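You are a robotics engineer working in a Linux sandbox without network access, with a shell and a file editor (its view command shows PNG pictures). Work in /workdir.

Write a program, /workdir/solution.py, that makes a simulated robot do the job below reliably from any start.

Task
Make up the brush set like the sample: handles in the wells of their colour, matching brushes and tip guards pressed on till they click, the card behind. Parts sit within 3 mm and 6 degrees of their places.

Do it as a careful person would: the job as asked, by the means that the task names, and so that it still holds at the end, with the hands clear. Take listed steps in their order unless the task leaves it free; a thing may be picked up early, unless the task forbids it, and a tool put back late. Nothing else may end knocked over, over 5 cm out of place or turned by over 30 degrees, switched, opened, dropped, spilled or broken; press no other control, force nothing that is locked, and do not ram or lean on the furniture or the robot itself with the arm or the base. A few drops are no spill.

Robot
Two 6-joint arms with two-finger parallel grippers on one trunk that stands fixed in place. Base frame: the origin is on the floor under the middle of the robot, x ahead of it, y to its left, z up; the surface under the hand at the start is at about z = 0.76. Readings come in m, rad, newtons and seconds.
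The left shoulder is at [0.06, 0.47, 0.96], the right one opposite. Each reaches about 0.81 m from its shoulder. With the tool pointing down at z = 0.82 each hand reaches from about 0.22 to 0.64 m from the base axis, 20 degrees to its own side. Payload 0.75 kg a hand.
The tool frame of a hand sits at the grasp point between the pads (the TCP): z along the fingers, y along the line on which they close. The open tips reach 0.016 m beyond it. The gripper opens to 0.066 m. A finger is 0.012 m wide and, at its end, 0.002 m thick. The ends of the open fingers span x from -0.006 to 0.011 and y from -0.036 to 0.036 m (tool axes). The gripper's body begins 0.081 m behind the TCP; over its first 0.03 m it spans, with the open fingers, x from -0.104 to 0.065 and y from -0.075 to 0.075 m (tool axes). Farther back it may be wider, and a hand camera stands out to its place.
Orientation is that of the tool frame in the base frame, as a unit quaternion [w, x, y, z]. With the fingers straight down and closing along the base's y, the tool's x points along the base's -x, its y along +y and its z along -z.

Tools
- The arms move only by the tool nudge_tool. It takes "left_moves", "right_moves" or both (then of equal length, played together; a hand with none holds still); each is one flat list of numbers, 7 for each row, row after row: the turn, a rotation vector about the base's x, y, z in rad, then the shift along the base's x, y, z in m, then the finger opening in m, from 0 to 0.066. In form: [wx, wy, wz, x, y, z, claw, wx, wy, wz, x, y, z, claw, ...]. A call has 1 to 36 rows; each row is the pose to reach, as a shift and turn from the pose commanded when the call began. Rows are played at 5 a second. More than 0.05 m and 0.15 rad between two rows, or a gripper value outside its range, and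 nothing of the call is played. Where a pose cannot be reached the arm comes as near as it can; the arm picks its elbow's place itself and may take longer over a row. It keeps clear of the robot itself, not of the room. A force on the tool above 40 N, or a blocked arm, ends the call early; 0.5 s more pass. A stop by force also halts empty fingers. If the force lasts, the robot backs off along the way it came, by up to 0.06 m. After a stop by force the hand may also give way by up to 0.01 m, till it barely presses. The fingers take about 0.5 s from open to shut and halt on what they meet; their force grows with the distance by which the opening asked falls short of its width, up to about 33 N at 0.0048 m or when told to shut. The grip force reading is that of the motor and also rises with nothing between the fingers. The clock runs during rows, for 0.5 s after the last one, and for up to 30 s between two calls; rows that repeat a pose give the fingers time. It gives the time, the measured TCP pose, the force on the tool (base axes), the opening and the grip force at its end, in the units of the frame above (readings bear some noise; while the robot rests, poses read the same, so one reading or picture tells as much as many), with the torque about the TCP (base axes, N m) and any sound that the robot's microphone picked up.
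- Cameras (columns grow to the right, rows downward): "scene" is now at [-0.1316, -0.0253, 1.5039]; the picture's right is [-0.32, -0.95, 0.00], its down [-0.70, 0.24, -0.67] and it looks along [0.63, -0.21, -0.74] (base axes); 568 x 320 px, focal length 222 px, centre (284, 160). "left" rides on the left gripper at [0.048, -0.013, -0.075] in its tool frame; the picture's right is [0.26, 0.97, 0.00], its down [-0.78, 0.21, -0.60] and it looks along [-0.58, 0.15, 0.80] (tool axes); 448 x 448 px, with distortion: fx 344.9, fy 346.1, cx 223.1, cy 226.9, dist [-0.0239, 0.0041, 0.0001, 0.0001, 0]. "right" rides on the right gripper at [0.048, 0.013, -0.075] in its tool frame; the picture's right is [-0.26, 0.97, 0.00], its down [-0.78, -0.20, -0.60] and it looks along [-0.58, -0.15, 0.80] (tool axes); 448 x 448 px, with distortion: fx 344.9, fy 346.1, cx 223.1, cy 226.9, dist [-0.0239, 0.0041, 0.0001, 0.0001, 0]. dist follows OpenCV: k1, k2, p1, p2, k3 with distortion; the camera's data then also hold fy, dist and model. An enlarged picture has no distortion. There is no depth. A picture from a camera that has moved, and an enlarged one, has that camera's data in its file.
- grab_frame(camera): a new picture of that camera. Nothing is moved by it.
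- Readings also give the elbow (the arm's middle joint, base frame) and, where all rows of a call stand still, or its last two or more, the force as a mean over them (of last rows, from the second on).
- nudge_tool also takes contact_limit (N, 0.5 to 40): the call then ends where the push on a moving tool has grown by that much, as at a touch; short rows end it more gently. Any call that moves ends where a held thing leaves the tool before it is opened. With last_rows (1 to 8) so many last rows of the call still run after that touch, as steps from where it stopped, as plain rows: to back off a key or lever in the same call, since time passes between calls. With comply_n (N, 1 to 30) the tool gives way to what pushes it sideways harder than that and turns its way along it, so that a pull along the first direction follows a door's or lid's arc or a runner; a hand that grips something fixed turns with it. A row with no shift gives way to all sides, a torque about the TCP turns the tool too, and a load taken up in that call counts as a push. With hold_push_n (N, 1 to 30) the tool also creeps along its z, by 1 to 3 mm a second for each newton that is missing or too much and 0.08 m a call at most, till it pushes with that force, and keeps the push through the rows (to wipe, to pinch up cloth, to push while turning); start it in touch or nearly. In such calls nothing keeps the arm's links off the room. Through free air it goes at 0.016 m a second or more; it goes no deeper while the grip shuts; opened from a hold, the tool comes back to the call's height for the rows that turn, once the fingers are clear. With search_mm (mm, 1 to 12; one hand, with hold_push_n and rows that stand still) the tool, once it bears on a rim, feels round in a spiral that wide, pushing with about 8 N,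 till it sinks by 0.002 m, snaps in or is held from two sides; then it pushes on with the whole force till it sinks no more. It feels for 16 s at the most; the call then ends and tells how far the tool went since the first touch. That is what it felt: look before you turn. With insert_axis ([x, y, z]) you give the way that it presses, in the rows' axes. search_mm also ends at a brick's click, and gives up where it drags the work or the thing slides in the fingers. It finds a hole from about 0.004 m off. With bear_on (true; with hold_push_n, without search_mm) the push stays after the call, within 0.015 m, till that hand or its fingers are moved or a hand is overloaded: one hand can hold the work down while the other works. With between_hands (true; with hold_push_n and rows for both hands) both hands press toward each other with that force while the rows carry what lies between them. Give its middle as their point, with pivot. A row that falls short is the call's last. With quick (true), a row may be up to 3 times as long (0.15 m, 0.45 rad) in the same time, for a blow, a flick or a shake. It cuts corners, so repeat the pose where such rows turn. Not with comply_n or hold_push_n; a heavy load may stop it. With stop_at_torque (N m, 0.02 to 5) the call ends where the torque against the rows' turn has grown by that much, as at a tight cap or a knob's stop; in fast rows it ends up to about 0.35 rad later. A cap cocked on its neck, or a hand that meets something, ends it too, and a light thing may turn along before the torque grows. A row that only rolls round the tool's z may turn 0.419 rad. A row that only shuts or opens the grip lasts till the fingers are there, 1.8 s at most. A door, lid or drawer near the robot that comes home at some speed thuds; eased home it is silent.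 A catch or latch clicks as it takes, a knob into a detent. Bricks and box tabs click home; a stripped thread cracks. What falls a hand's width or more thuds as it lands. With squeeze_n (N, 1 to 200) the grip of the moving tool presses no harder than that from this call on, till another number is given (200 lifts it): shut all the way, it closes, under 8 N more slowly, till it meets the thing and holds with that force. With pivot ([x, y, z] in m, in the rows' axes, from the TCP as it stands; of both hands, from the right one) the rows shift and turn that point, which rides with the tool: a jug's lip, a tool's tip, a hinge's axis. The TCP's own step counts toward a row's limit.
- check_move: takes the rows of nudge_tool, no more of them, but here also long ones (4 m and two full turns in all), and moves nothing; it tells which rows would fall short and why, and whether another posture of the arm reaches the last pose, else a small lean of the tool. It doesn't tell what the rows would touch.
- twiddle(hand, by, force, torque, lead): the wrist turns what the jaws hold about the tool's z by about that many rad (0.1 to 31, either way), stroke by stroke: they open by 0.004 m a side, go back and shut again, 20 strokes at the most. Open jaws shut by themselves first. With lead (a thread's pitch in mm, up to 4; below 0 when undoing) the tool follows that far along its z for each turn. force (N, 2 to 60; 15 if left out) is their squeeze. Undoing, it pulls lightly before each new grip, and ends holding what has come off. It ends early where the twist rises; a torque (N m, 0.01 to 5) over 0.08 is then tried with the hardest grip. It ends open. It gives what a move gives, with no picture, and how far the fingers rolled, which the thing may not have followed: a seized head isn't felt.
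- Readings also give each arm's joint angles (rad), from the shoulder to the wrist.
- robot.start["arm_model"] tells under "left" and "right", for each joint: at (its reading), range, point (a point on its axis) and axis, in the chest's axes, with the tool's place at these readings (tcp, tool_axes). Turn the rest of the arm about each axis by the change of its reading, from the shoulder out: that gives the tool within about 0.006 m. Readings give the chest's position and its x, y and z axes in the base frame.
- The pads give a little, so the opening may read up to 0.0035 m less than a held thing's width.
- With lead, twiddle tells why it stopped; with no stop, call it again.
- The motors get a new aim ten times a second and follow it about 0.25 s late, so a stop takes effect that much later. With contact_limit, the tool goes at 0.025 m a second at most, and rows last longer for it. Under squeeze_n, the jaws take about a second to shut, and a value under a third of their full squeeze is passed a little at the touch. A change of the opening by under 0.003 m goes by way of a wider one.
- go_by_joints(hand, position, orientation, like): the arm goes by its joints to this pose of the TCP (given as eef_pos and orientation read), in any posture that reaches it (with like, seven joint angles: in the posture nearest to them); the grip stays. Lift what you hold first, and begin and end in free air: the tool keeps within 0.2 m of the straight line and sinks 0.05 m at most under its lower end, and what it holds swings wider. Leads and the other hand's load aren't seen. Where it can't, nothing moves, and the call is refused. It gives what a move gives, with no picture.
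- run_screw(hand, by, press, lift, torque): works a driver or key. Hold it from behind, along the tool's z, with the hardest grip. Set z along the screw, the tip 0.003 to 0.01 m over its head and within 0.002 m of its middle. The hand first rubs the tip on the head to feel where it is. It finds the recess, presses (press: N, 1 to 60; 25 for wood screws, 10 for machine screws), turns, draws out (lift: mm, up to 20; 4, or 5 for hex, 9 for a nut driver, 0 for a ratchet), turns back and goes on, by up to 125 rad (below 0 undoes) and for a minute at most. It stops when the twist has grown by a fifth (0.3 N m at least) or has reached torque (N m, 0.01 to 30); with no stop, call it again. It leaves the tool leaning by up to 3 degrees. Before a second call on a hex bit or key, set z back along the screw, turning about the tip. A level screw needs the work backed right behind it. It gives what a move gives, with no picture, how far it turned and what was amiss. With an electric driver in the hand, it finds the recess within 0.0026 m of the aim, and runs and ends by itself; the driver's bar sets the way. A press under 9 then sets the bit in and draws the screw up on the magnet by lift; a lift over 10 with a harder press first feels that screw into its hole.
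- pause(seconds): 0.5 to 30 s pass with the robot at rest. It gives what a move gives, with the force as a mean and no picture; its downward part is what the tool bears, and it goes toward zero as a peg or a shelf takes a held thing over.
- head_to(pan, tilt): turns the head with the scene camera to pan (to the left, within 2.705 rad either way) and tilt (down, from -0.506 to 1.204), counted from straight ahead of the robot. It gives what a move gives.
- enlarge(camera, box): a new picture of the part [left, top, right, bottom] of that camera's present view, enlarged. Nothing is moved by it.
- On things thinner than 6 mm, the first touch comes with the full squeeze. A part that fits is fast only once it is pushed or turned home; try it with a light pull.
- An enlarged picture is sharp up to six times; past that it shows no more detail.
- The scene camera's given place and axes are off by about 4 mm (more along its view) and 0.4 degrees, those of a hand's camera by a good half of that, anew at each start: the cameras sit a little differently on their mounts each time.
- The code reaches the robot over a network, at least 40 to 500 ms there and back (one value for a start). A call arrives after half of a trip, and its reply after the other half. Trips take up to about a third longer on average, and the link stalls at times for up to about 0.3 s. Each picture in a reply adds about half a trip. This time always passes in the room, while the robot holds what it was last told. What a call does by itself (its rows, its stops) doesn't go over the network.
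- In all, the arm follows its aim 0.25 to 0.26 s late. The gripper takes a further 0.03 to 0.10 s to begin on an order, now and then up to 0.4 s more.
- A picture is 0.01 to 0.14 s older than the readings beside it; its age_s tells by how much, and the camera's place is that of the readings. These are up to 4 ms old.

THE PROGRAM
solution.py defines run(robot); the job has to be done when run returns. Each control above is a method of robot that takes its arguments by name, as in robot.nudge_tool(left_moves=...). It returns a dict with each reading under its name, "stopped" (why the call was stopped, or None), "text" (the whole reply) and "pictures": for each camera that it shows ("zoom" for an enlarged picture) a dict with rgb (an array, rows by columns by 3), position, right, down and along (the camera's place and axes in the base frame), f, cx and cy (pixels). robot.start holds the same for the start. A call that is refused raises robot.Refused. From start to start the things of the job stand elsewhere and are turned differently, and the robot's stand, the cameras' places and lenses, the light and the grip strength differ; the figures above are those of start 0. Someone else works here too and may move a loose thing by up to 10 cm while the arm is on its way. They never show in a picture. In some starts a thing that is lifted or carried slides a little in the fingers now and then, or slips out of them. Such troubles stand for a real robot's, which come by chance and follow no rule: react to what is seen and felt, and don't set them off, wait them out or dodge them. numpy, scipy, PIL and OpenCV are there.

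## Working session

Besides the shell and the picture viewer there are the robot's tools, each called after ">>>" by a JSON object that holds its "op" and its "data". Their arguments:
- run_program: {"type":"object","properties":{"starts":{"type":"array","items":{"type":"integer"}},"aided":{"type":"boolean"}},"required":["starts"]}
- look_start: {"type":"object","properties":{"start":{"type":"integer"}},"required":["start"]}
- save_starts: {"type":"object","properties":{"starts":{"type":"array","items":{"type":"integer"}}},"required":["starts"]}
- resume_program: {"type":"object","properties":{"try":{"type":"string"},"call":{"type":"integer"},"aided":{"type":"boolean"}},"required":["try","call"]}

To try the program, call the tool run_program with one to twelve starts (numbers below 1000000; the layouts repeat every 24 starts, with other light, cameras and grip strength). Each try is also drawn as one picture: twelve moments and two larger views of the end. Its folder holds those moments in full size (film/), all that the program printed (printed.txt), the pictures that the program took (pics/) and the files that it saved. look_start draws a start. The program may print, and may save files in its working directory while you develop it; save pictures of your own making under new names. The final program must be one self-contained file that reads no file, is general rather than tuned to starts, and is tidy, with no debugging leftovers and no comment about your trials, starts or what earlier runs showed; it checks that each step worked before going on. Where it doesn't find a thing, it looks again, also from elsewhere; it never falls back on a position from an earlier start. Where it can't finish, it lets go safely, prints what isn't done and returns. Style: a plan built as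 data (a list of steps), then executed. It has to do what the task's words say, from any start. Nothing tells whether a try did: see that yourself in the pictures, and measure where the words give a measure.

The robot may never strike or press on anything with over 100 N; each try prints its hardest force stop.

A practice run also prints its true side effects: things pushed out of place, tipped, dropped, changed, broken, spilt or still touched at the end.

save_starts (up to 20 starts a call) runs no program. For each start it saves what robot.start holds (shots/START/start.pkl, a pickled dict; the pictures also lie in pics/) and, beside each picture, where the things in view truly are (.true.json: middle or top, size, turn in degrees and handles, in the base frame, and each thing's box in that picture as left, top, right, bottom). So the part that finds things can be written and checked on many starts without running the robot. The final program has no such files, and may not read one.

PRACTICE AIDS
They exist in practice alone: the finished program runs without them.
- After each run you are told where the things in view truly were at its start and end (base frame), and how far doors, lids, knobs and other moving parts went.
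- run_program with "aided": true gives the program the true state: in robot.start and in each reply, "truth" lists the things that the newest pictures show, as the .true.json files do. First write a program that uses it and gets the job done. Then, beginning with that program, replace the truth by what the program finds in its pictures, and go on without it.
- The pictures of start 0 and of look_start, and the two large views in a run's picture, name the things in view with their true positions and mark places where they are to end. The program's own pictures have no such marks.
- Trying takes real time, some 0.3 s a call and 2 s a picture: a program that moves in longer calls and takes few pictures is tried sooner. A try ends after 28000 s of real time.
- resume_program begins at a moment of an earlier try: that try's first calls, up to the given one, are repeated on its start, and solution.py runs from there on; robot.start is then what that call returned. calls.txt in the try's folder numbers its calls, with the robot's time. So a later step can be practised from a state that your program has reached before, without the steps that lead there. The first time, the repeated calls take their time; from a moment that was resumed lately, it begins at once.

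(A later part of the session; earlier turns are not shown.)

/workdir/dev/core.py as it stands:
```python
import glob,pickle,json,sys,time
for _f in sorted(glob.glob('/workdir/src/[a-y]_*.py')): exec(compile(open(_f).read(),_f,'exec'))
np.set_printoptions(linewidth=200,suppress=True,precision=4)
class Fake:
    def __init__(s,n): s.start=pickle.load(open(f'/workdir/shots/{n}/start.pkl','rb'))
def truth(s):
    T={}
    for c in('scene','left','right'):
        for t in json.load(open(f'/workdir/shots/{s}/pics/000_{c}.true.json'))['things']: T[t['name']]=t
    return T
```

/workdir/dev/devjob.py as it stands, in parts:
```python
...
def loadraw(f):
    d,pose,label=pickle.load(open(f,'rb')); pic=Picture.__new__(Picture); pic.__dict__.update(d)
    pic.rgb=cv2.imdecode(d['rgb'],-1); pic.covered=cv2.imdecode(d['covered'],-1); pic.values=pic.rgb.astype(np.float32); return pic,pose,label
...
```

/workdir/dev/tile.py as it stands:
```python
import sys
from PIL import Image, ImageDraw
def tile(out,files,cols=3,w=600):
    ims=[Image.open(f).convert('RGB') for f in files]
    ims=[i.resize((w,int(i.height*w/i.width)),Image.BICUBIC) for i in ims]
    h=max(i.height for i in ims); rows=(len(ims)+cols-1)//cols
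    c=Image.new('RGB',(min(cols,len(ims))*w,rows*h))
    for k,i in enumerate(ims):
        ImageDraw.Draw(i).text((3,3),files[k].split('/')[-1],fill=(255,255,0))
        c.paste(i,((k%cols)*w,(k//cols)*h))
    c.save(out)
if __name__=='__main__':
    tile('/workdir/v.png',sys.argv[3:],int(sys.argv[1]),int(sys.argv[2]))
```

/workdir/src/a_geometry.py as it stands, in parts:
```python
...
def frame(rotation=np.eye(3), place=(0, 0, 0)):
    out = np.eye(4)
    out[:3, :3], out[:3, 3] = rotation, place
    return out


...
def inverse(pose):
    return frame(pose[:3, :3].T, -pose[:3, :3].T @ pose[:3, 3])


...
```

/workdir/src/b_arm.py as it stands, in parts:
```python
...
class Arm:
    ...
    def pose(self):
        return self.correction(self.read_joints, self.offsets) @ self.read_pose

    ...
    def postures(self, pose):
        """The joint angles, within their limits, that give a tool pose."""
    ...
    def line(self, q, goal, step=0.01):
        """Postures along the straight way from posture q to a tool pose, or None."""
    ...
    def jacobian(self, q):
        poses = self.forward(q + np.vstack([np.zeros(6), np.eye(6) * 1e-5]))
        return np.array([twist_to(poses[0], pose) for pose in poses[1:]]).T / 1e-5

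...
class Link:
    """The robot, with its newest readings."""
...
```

```bash
cd /workdir && cut -c1-250 runs/009_start0/log.txt; python3 dev/tile.py 5 400 runs/009_start0/fits/0{09,1?,2?,3?}.jpg
```

```text
   9.7 #7 view right 0.812 [0.9,-0.1,0.5,-2.7,-3.2,-3.8]
  12.9 #9 view right 1.216 [1.2,-0.3,0.6,-3.,-2.9,-3.3]
  17.4 #11 view right 1.232 [1.1,-0.3,0.5,-3.,-2.9,-3.4]
  19.8 #13 view right 1.147 [1.1,0.1,-0.2,-3.,-2.5,-3.6]
  29.6 #16 view left 1.14 [0.4,0.5,-0.4,-2.8,-1.1,-0.5]
  32.0 #18 view left 1.143 [0.6,0.5,-0.7,-3.1,-0.3,-0.2]
  35.2 #20 view left 1.151 [0.8,0.3,-0.4,-3.4,-0.3,0.2]
  40.5 #21 stand [0.417,-0.1318,0.796] [5.3,4.2,0.,0.,0.,1.2] [-3.8,0.3,-1.,2.8,-10.2,-6.5] [0.5,-1.,3.7,-1.9,1.6,0.8] [-0.6,1.7,2.1,-1.1,-0.5,-0.2]
  46.0 #22 look p [0.4377,0.0305,0.8959] err [-1.7,-1.1,4.3,0.1,-0.1,0.] w 0.038 0 F [-5.3, -6.9, 0.9] None [-0.07, 0.15, -0.01]
  46.0 #23 sight green handle [0.4563,0.0548,0.7695] [2.3,5.8,0.5,-0.4,0.3,-0.] 0.6385
  49.8 #25 near p [0.4527,0.0505,0.8555] err [0.1587,0.0916,-0.2747,-0.3795,-0.1366,0.1668] w 0.038 0.2 F [-8.3, -8.6, 0.9] None [-0.14, 0.09, -0.03]
  49.8 #26 sight green handle [0.4559,0.0548,0.7698] [-0.3803,0.0196,0.2561,0.1447,0.153,0.02] 0.6
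  51.1 #27 at p [0.457,0.0552,0.8436] err [0.719,-0.0399,1.1121,-0.2592,-0.2037,0.2808] w 0.038 0.1 F [-8.3, -8.8, 0.6] None [-0.03, -0.04, 0.01]
  52.5 #28 shut p [0.4573,0.0554,0.8436] err [1.0696,0.0953,1.1477,-0.0955,-0.2432,0.1955] w 0.0188 32.7 F [-4.5, -5.8, 1.9] [-4.82, -5.8, 1.33] [-0.21, 0.04, 0.03]
  54.1 #29 up p [0.4573,0.0539,0.8609] err [1.,-1.4,-21.5,-1.6,0.7,-0.2] w 0.0188 32.9 F [1.6, 1.1, -3.7] None [0.2, -0.06, -0.01]
  54.1 #30 inhand [-0.5052,-0.1343,0.3129,-0.3602,-0.4277,0.1315] 0.6018
  86.4 #43 inhand [0.126,-0.4589,-0.1633,0.2525,-0.1299,-0.2257] 0.8679
  86.4 #43 stand moved [-0.1193,-0.4641,0.4951,0.0076,-0.0119,0.172] off [-1.,1.2,20.4,-0.6,-0.3,-130.1]
  95.6 #49 inhand [-0.2843,0.2152,0.5041,-0.0251,-0.0398,-0.0121] 0.7714
  95.6 #49 stand moved [-0.2427,0.1078,-0.0844,0.3626,-0.2376,-0.1449] off [0.6,1.,4.,0.2,0.8,-130.2]
 103.1 #53 over p [0.3945,-0.1224,0.8743] err [0.0152,0.0221,-0.1825,-0.027,0.1322,-0.2848] w 0.0188 32.9 F [1.0, 1.4, 1.7] None [-0.1, 0.09, 0.1]
 104.5 #54 press 5 p [0.3944,-0.1219,0.8673] err [-0.1,0.5,1.8,0.1,0.1,-0.2] w 0.0188 33.2 F [1.1, 0.5, 3.3] None [-0.08, 0.12, 0.11]
 105.9 #55 press 15 p [0.3943,-0.1224,0.8568] err [-0.1732,0.0527,1.2446,0.0909,-0.0382,-0.1517] w 0.0188 32.4 F [0.7, 0.6, 2.3] None [-0.1, 0.12, 0.1]
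 107.3 #56 press 25 p [0.3948,-0.122,0.8461] err [0.335,0.3948,0.6269,0.1616,0.052,-0.0727] w 0.0188 32.5 F [0.4, 1.2, 1.9] None [-0.1, 0.14, 0.09]
 108.5 #57 press 30 p [0.3951,-0.1218,0.842] err [0.7,0.6,1.4,0.3,0.1,-0.1] w 0.0188 32.9 F [0.0, 0.5, 5.5] None [-0.18, 0.15, 0.09]
 109.5 #58 press 33 p [0.3956,-0.1212,0.8419] err [1.1,1.2,4.4,0.5,-0.1,-0.4] w 0.0188 32.7 F [0.9, -0.3, 8.5] None [-0.17, 0.22, 0.08]
 110.5 #59 press 36 p [0.3959,-0.1207,0.842] err [1.4,1.7,7.4,0.9,-0.2,-0.4] w 0.0188 32.3 F [-2.3, -2.0, 12.1] None [-0.2, 0.25, 0.08]
 111.7 #60 press 40 p [0.3962,-0.12,0.8419] err [1.7,2.4,11.4,1.,-0.4,-0.4] w 0.019 32.6 F [-4.6, -5.5, 18.2] None [-0.25, 0.28, 0.11]
 113.0 #61 press 45 p [0.3974,-0.1186,0.8419] err [2.9,3.8,16.4,1.5,-0.6,-0.6] w 0.019 33 F [-8.8, -8.8, 22.9] None [-0.2, 0.3, 0.12]
 114.2 #62 press 50 p [0.3977,-0.1173,0.8394] err [3.2,5.2,18.9,1.5,-0.8,-0.7] w 0.0187 32.7 F [-7.7, -7.2, 23.8] None [-0.19, 0.35, 0.11]
 115.6 #63 press 40 p [0.3967,-0.1179,0.8386] err [2.2,4.5,8.1,1.2,-0.6,-0.9] w 0.0185 32.5 F [-3.5, -1.7, 10.8] None [0.18, -0.14, -0.14]
 116.8 #64 press 33 p [0.3956,-0.1197,0.8382] err [1.1,2.7,0.7,0.6,-0.3,-0.6] w 0.0185 33.3 F [0.7, 1.0, 4.8] None [0.15, -0.19, -0.1]
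 119.6 #66 released p [0.3899,-0.1409,0.8837] err [0.7,3.,-3.7,-0.3,-0.,0.2] w 0.0346 0.1 F [4.9, 4.8, -2.8] None [0.09, -0.13, -0.07]
 119.6 #67 sight green handle [0.3954,-0.1225,0.7682] [-0.7,-3.5,4.1,-0.6,0.3,0.4] 0.8512
 124.8 #68 look p [0.3351,-0.3219,0.8353] err [1.2,1.9,3.1,0.5,-0.2,0.1] w 0.0316 0 F [-1.0, 1.4, 2.0] None [-0.1, -0.1, -0.14]
 124.8 #69 sight green brush [0.381,-0.341,0.77] [0.,0.,0.,0.,0.,0.] 0
 126.8 #70 near p [0.3646,-0.3349,0.8087] err [-0.0549,0.1704,-0.5354,-0.2432,0.2077,-0.1248] w 0.0316 0.2 F [-2.4, -1.2, 2.9] None [-0.11, -0.15, -0.12]
 126.8 #71 sight green brush [0.381,-0.341,0.77] [0.,0.,0.,0.,0.,0.] 0
 128.3 #72 at p [0.3756,-0.3385,0.7999] err [-0.6235,0.7134,-0.707,-0.1313,0.387,0.1136] w 0.0316 0.3 F [-2.9, -1.7, 3.1] None [-0.08, -0.13, -0.09]
 129.7 #73 shut p [0.3772,-0.3374,0.8005] err [1.,1.9,-0.2,0.5,0.,0.2] w 0 25.6 F [-0.6, 0.8, 1.2] [-1.11, 0.08, 2.03] [-0.1, -0.12, -0.15]
 131.5 #74 up p [0.3777,-0.3377,0.8353] err [1.5,1.6,-5.4,0.,0.3,-0.2] w 0 25.7 F [2.8, 3.2, -5.2] None [-0.1, -0.11, -0.14]
 131.5 #75 inhand [0.,-0.,-0.,-0.,-0.,-0.] 0
 168.4 #88 sight green handle [0.3946,-0.1223,0.7683] [-0.7884,0.2134,0.1343,-0.1296,-0.0383,-0.005] 1
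 168.4 #89 inhand [0.,0.,-0.,0.,-0.,0.] 0
 168.4 #89 off [3.6,2.4,26.,-0.5,-1.6,69.9]
 177.9 #95 sight green handle [0.3943,-0.122,0.7683] [-0.3426,0.2998,-0.0274,-0.2203,0.5134,-0.1518] 0.9848
 177.9 #96 inhand [0.,-0.,0.,0.,-0.,0.] 0
 177.9 #96 off [1.1,0.3,5.8,0.1,-0.9,70.]
 187.2 #101 over p [0.3927,-0.1262,0.8831] err [1.208,-0.1368,0.2931,0.0963,-0.0181,0.0143] w 0 26 F [0.3, 0.8, 3.2] None [-0.15, -0.05, -0.08]
 188.6 #102 press 3 p [0.3912,-0.1251,0.8762] err [-0.3033,0.9522,0.4346,0.2659,-0.0139,-0.0772] w 0 25.9 F [0.6, 0.6, 2.4] None [-0.16, -0.04, -0.08]
 190.0 #103 press 8 p [0.3904,-0.1254,0.8712] err [-1.1285,0.6663,0.4539,0.3498,-0.031,-0.0845] w 0 25.5 F [0.9, 0.6, 2.3] None [-0.18, -0.07, -0.08]
 191.2 #104 press 12 p [0.3889,-0.1261,0.866] err [-2.6,-0.,-0.8,-0.2,0.5,0.3] w 0 25.8 F [-0.9, -1.6, 3.0] None [-0.11, -0.04, -0.03]
 192.4 #105 press 15 p [0.3895,-0.1251,0.8659] err [-2.,0.9,2.1,0.2,0.2,0.3] w 0 25.7 F [-1.8, -2.1, 5.6] None [-0.13, -0.06, -0.03]
 193.6 #106 press 18 p [0.3899,-0.1242,0.8655] err [-1.6,1.9,4.7,0.6,-0.,0.1] w 0 26.2 F [-3.7, -1.7, 8.5] None [-0.1, -0.02, -0.02]
 194.8 #107 press 22 p [0.3909,-0.1237,0.8626] err [-0.6,2.4,5.8,0.8,-0.1,0.2] w 0 25.9 F [-2.9, -2.4, 8.5] None [-0.02, 0.06, -0.03]
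 196.0 #108 press 26 p [0.3922,-0.1237,0.8622] err [0.6,2.4,9.4,1.4,-0.3,0.2] w 0 26.1 F [-4.6, -4.2, 14.1] None [-0.17, 0.07, -0.04]
 197.2 #109 press 30 p [0.3937,-0.1229,0.8625] err [2.2,3.2,13.7,1.8,-0.5,-0.] w 0 25.7 F [-6.6, -6.5, 18.5] None [-0.19, 0.07, -0.02]
 198.4 #110 press 35 p [0.3953,-0.122,0.8627] err [3.8,4.,19.,2.4,-1.,-0.2] w 0 25.9 F [-7.6, -6.7, 21.7] None [-0.14, 0.09, 0.03]
 200.4 #111 press 20 p [0.3916,-0.1243,0.8623] err [0.1,1.7,3.5,1.1,0.2,0.1] w 0 25.7 F [-0.2, -0.4, 5.5] None [0.26, 0.04, 0.04]
 201.6 #112 press 15 p [0.3905,-0.125,0.8622] err [-1.,1.1,-1.6,0.4,0.7,0.2] w 0 25.4 F [1.5, 0.6, 2.3] None [0.17, 0.02, 0.08]
 204.6 #115 released p [0.3821,-0.1681,0.8906] err [0.7,1.2,-5.,-0.5,0.4,0.2] w 0.028 0 F [4.4, 1.9, -3.7] None [-0.11, -0.01, -0.18]
 215.6 #118 look p [0.3342,0.1869,0.8389] err [-3.2,1.9,4.2,-0.2,0.1,0.2] w 0.03 0.1 F [-3.1, 4.3, 1.9] None [0.15, 0.07, 0.11]
 215.6 #119 sight green guard [0.3653,0.2155,0.7676] [5.3,3.5,-1.4,0.8,-0.7,-0.] 0.5535
 221.2 #122 near p [0.3574,0.2066,0.7996] err [0.0371,0.4665,-0.8503,0.0532,0.2712,0.0336] w 0.03 0.1 F [-1.2, 1.3, 1.7] None [-0.09, 0.04, 0.06]
 221.2 #123 sight green guard [0.3647,0.2156,0.7685] [-0.6325,0.0778,0.9091,0.2373,-0.0796,0.1235] 0.478
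 222.6 #124 at p [0.3637,0.2129,0.7906] err [1.4,0.1,1.5,-0.,0.1,0.1] w 0.03 0.1 F [0.4, -1.3, 2.6] None [0.15, 0.09, 0.13]
 224.0 #125 shut p [0.3634,0.2139,0.7897] err [1.0982,1.0734,0.62,0.0383,-0.069,0.1737] w 0.0113 32.7 F [0.4, -1.2, 4.0] [0.63, -1.37, 2.75] [0.04, 0.05, 0.09]
 225.6 #126 up p [0.3614,0.2174,0.818] err [-0.9,4.6,-11.1,1.1,0.6,0.1] w 0.0113 32.8 F [0.9, -1.2, -5.0] None [-0.17, -0.1, -0.1]
 225.6 #127 inhand [0.5,-0.3,-3.1,1.1,-3.1,-0.8] 0.7419
```

View /workdir/v.png

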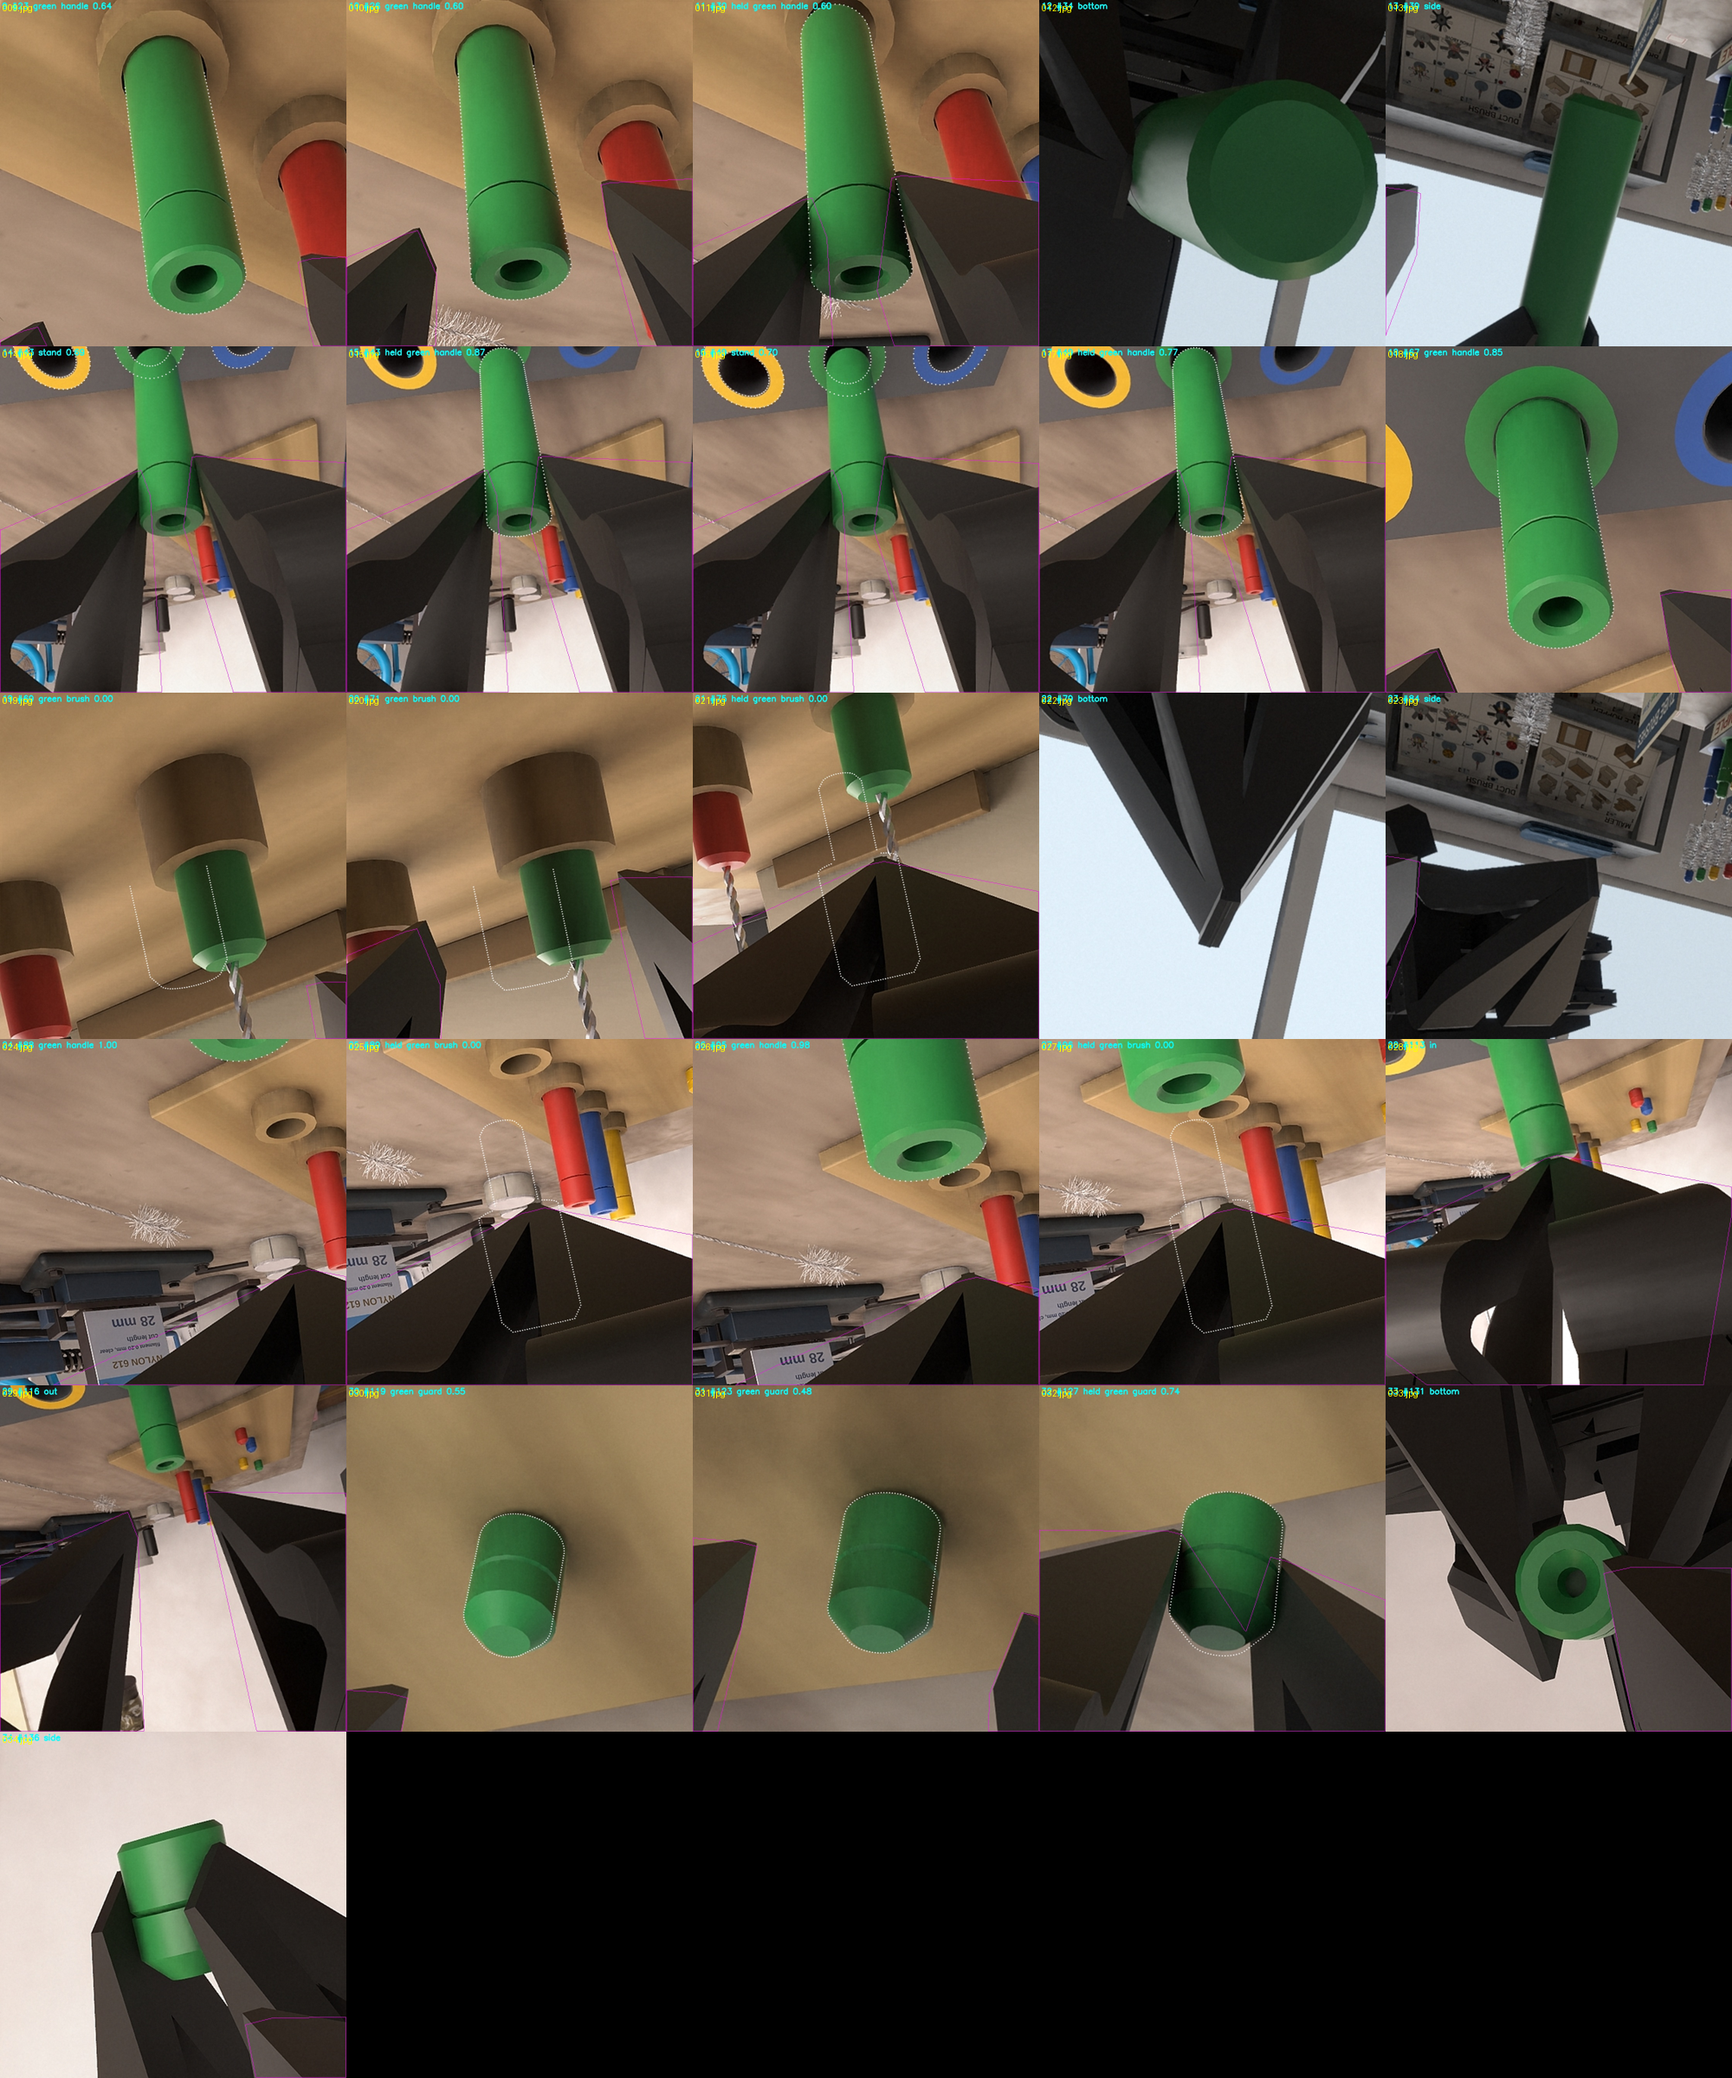

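```bash
cd /workdir && ls runs/009_start0/film; head -c 1500 runs/009_start0/calls.txt; cat runs/009_start0/printed.txt | head; python3 dev/tile.py 3 620 runs/009_start0/guard_bottom.png runs/009_start0/guard_side.png runs/009_start0/handle_bottom.png; cp v.png v2.png
```

```text
00_0s.png
01_13s.png
02_35s.png
03_46s.png
04_71s.png
05_90s.png
06_107s.png
07_127s.png
08_157s.png
09_178s.png
10_216s.png
11_254s.png
1 1.7 s go_by_joints
2 4.4 s go_by_joints
3 5.5 s head_to
4 5.6 s grab_frame
5 5.8 s enlarge
6 9.7 s nudge_tool
7 9.8 s grab_frame
8 12.9 s nudge_tool
9 13.0 s grab_frame
10 17.4 s nudge_tool
11 17.5 s grab_frame
12 19.8 s nudge_tool
13 19.9 s grab_frame
14 24.6 s nudge_tool
15 29.6 s nudge_tool
16 29.7 s grab_frame
17 32.0 s nudge_tool
18 32.1 s grab_frame
19 35.2 s nudge_tool
20 35.2 s grab_frame
21 40.5 s nudge_tool
22 46.0 s nudge_tool
23 46.1 s enlarge
24 48.0 s nudge_tool
25 49.8 s nudge_tool
26 49.9 s enlarge
27 51.1 s nudge_tool
28 52.5 s nudge_tool
29 54.1 s nudge_tool
30 54.2 s enlarge
31 63.5 s nudge_tool
32 64.6 s nudge_tool
33 66.8 s go_by_joints
34 66.9 s enlarge
35 68.4 s nudge_tool
36 70.5 s go_by_joints
37 77.5 s nudge_tool
38 79.8 s go_by_joints
39 79.8 s enlarge
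40 81.3 s nudge_tool
41 83.5 s go_by_joints
42 86.4 s nudge_tool
43 86.5 s grab_frame
44 88.4 s nudge_tool
45 90.2 s nudge_tool
46 92.0 s nudge_tool
47 93.8 s nudge_tool
48 95.6 s nudge_tool
49 95.8 s grab_frame
50 97.7 s nudge_tool
51 99.5 s nudge_tool
52 101.3 s nudge_tool
53 103.1 s nudge_tool
54 104.5 s nudge_tool
55 105.9 s nudge_tool
56 107.3 s nudge_tool
57 108.5 s nudge_tool
58 109.5 s nudge_tool
59 110.5 s nudge_tool
60 111.7 s nudge_tool
61 113.0 s nudge_tool
62 114.2 s nudge_tool
63 115.6 s nudge_tool
64 116.8 s nudge_tool
65 118.0 s nudge_tool
66 119.6 s nudge_tool
67 119.7 s enlarge
68 124.8 s nudge_tool
69 124.9 s enlarge
70 126.8 s nudge_tool
71 126.9 s enlarge
72 128.3 s nudge_tool
7ok
```

View /workdir/runs/009_start0/film.png

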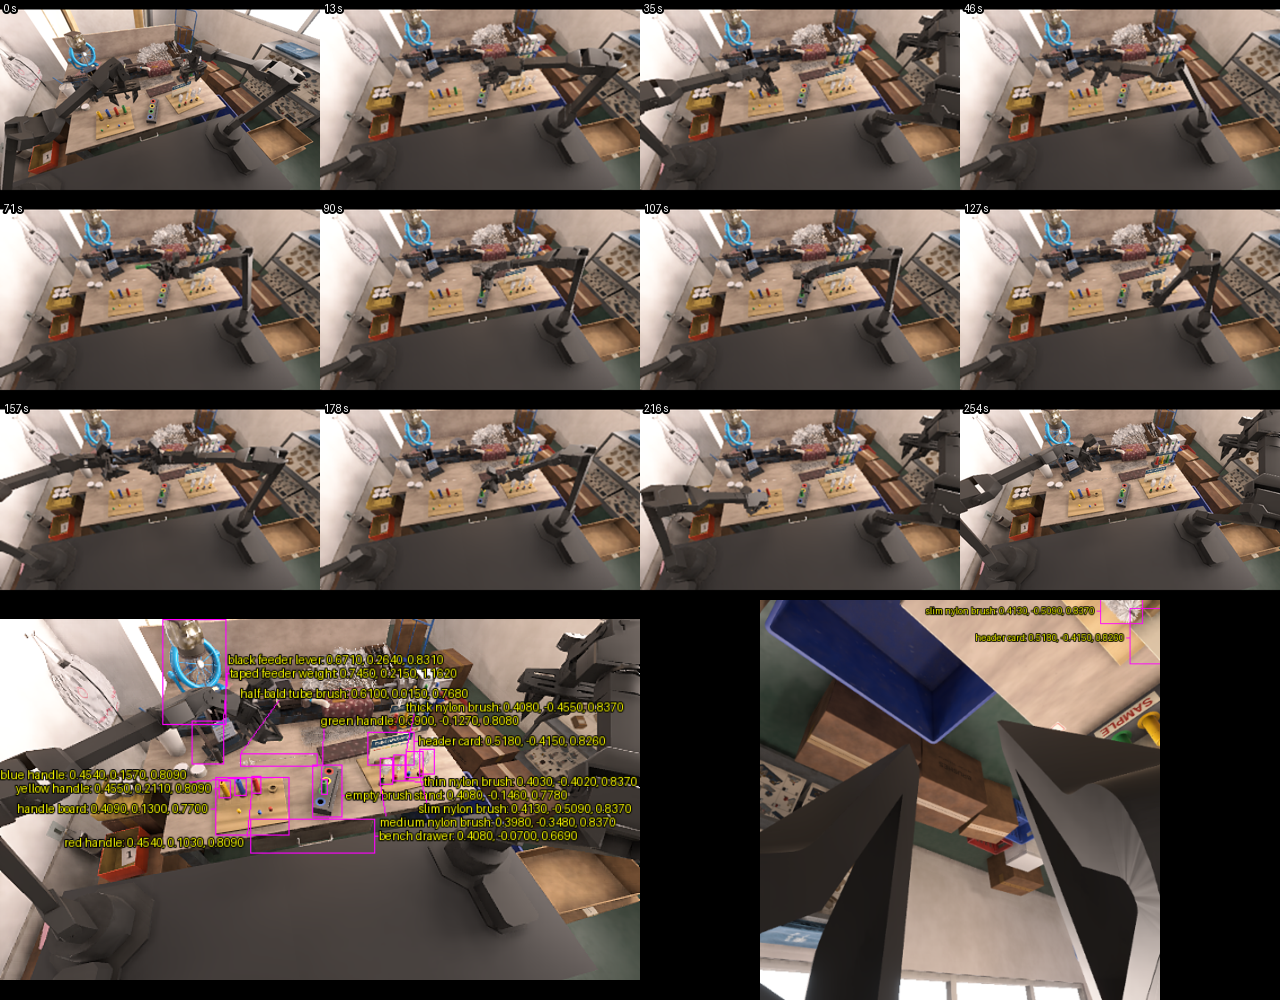

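View /workdir/v2.png

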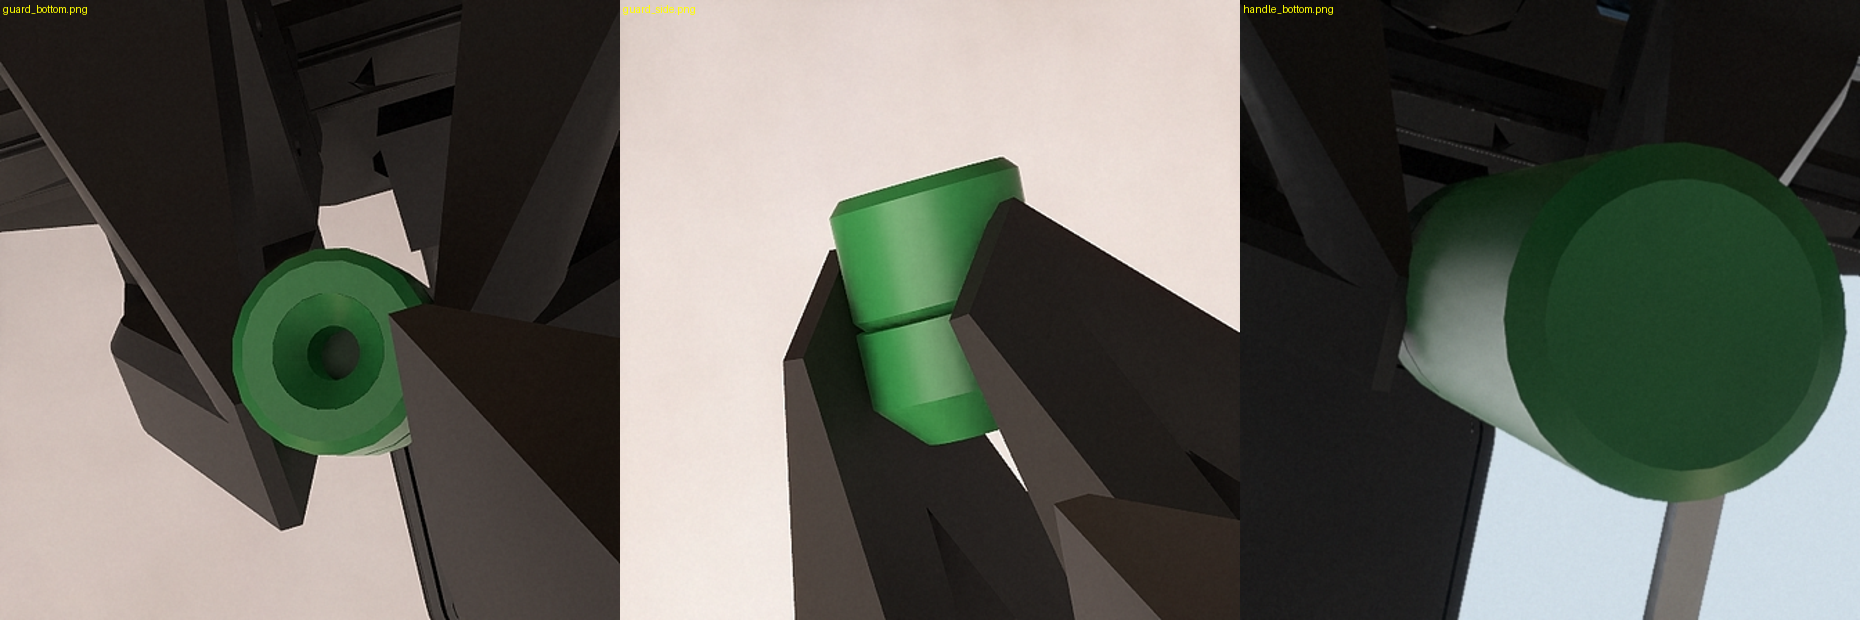

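```bash
cd /workdir && python3 - <<'EOF'
import cv2,glob,numpy as np
fs=sorted(glob.glob('runs/009_start0/film/*.png'))[1:]
ims=[cv2.imread(f) for f in fs]; print(ims[0].shape)
h,w=ims[0].shape[:2]; k=w/320
out=[]
for f,i in zip(fs,ims):
    c=cv2.resize(i[int(55*k):int(115*k),int(180*k):int(250*k)],(420,360),interpolation=cv2.INTER_CUBIC)
    for x in range(0,420,60): cv2.line(c,(x,0),(x,360),(255,255,0),1)
    for x in range(0,360,60): cv2.line(c,(0,x),(420,x),(255,255,0),1)
    cv2.putText(c,f[-11:],(3,20),0,.7,(0,0,255),2); out.append(c)
out.append(out[0]*0)
cv2.imwrite('v.png',np.vstack([np.hstack(out[i:i+4]) for i in(0,4,8)]))
EOF
```

```text
(400, 640, 3)
```

View /workdir/v.png

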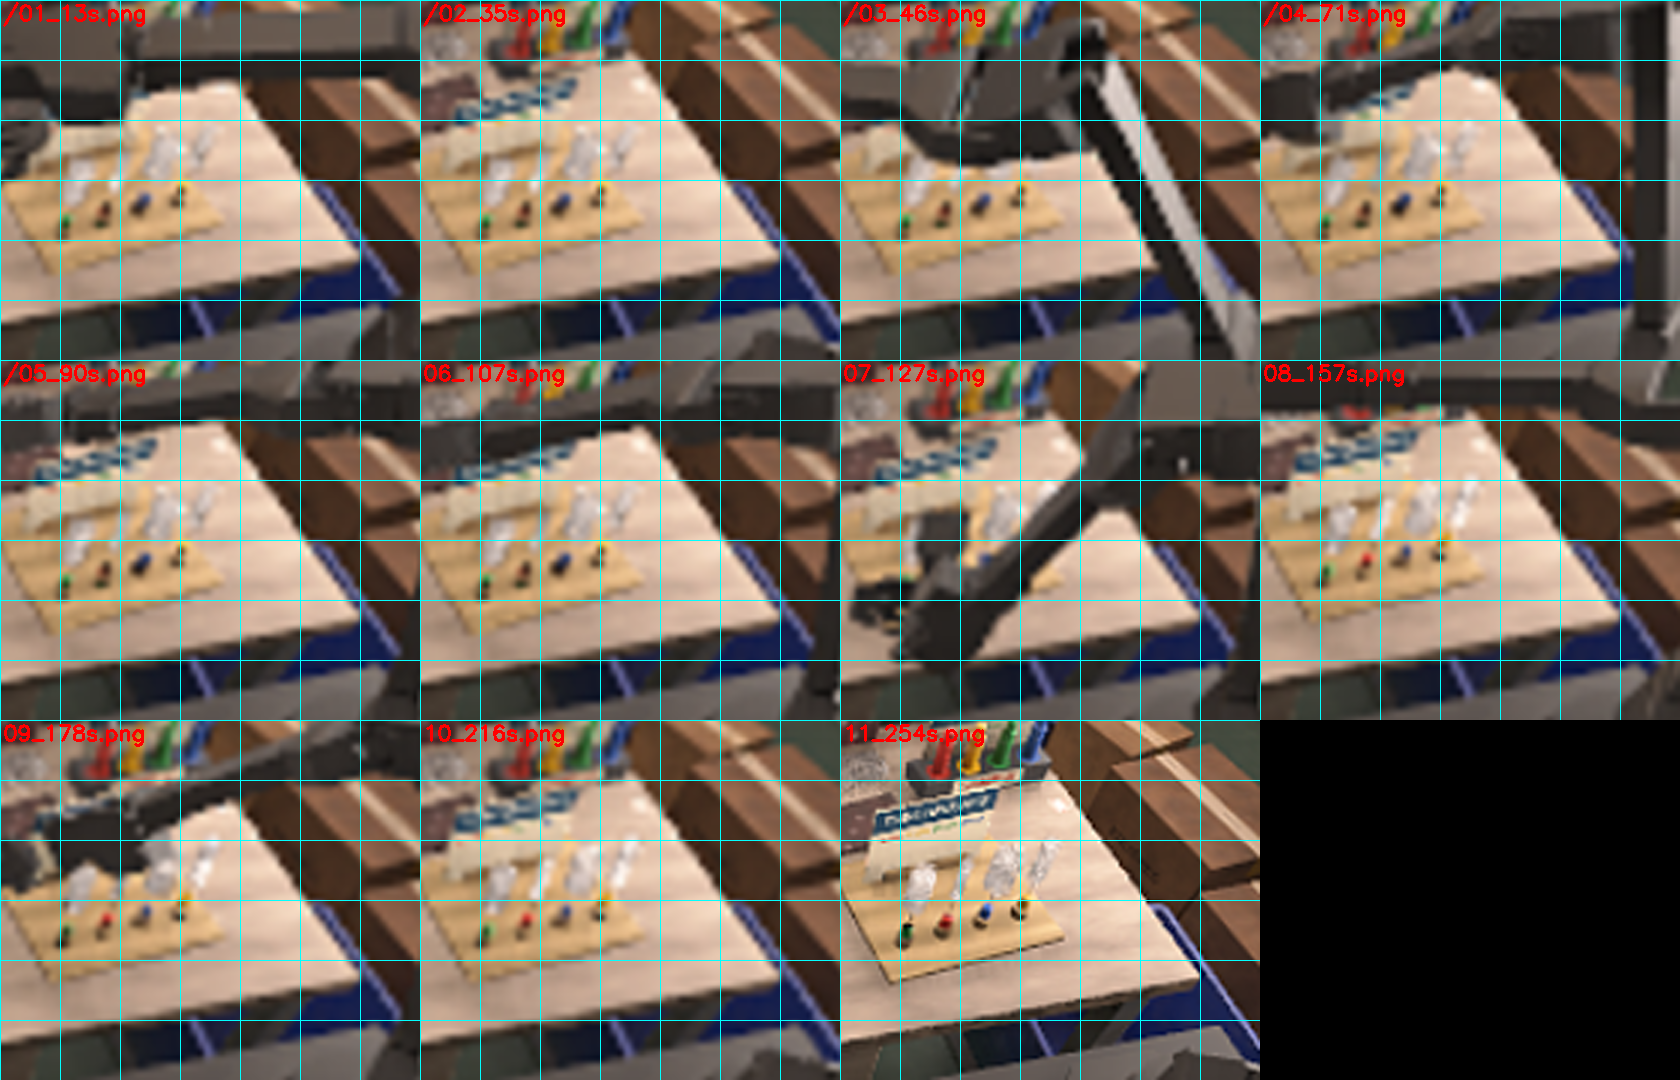

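```bash
cd /workdir
cat > dev/t12.py <<'EOF'
from devjob import *
import re
link=Link(Fake(0)); R=Arm(link,'right')
for rng,pn in(((57,61),'016'),((105,110),'027')):
    pic,_,_=loadraw(f'/workdir/runs/009_start0/raw/{pn}.pkl'); T0=pic.pose@inverse(R.mount)
    D=[];Q=[]
    for l in open('/workdir/runs/009_start0/log.txt'):
        m=re.match(r'\s*\S+ #(\d+) press',l)
        if m and rng[0]<=int(m[1])<=rng[1]:
            v=[np.array(eval(x)) for x in re.findall(r'\[[^\]]*\]',l)]
            q=min(R.postures(frame(T0[:3,:3],v[0])),key=lambda q:abs(q[3])+abs(q[5])); J=R.jacobian(q)
            D.append(np.linalg.solve(J,v[1]*[MM,MM,MM,DEG,DEG,DEG])); Q.append(J.T@np.r_[v[2],v[-1]])
    D=np.array(D);Q=np.array(Q); print(q); print(D*1e3); print(Q); print([round(np.polyfit(D[:,j],Q[:,j],1)[0],1) for j in range(6)])
EOF
cd dev; python3 t12.py
```

```text
[ 0.7054  0.4278  1.8103  0.4592  0.5829 -0.9695]
[[ -1.9424  -0.8663  -2.7747   7.386    2.9223  -4.1865]
 [ -0.7446  -7.3998  -2.5441   4.2148   2.0141   4.7702]
 [ -2.1268 -13.5407  -1.908   11.9111   3.3502  -1.5358]
 [ -0.8938 -21.2238  -4.4564   5.4343   8.4124   6.2436]
 [ -1.5136 -29.2604  -7.981    9.0948  11.5081   8.1131]]
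[[ 0.2575 -2.4512 -1.5611  0.1693 -0.0707 -0.039 ]
 [-0.3345 -3.8731 -2.4908  0.2206 -0.2839  0.    ]
 [ 0.2114 -5.153  -2.2472  0.3237  0.2662  0.0092]
 [-0.1295 -7.5761 -2.5801  0.287   0.651  -0.011 ]
 [ 0.2424 -9.2738 -2.0972  0.3633  1.3891 -0.0064]]
[np.float64(-393.5), np.float64(246.2), np.float64(1.0), np.float64(14.1), np.float64(155.6), np.float64(1.4)]
[ 0.5676  0.3883  2.1048 -1.338  -0.6211  0.7937]
[[  1.9304  -5.7262   1.5845  -8.7332  -4.4458  11.0574]
 [  3.646  -10.052    2.4069   2.157   -5.2539   5.7314]
 [  2.0307  -9.4582  -1.3006  -0.3632  -8.8244   6.9399]
 [ -2.1057 -14.3515  -1.7584   2.1532 -17.4267   4.8962]
 [ -2.7348 -21.4186  -4.8541   1.8777 -18.0459  11.1051]
 [ -3.3969 -30.5147  -5.1301  11.258  -20.4247   5.5124]]
[[-0.1013 -2.3259 -0.7266  0.1021 -0.4946 -0.0569]
 [ 0.6983 -3.5285 -1.0933  0.1568 -1.1378 -0.0246]
 [ 0.1798 -3.5306 -1.1552  0.28   -1.0436  0.061 ]
 [ 0.1573 -5.8236 -1.8902  0.3946 -1.5724  0.0446]
 [ 0.1012 -7.6117 -2.1844  0.4329 -2.0533  0.0293]
 [ 0.4276 -9.0676 -2.8465  0.556  -2.5865  0.0269]]
[np.float64(18.2), np.float64(281.4), np.float64(229.6), np.float64(22.5), np.float64(98.2), np.float64(-6.5)]
```

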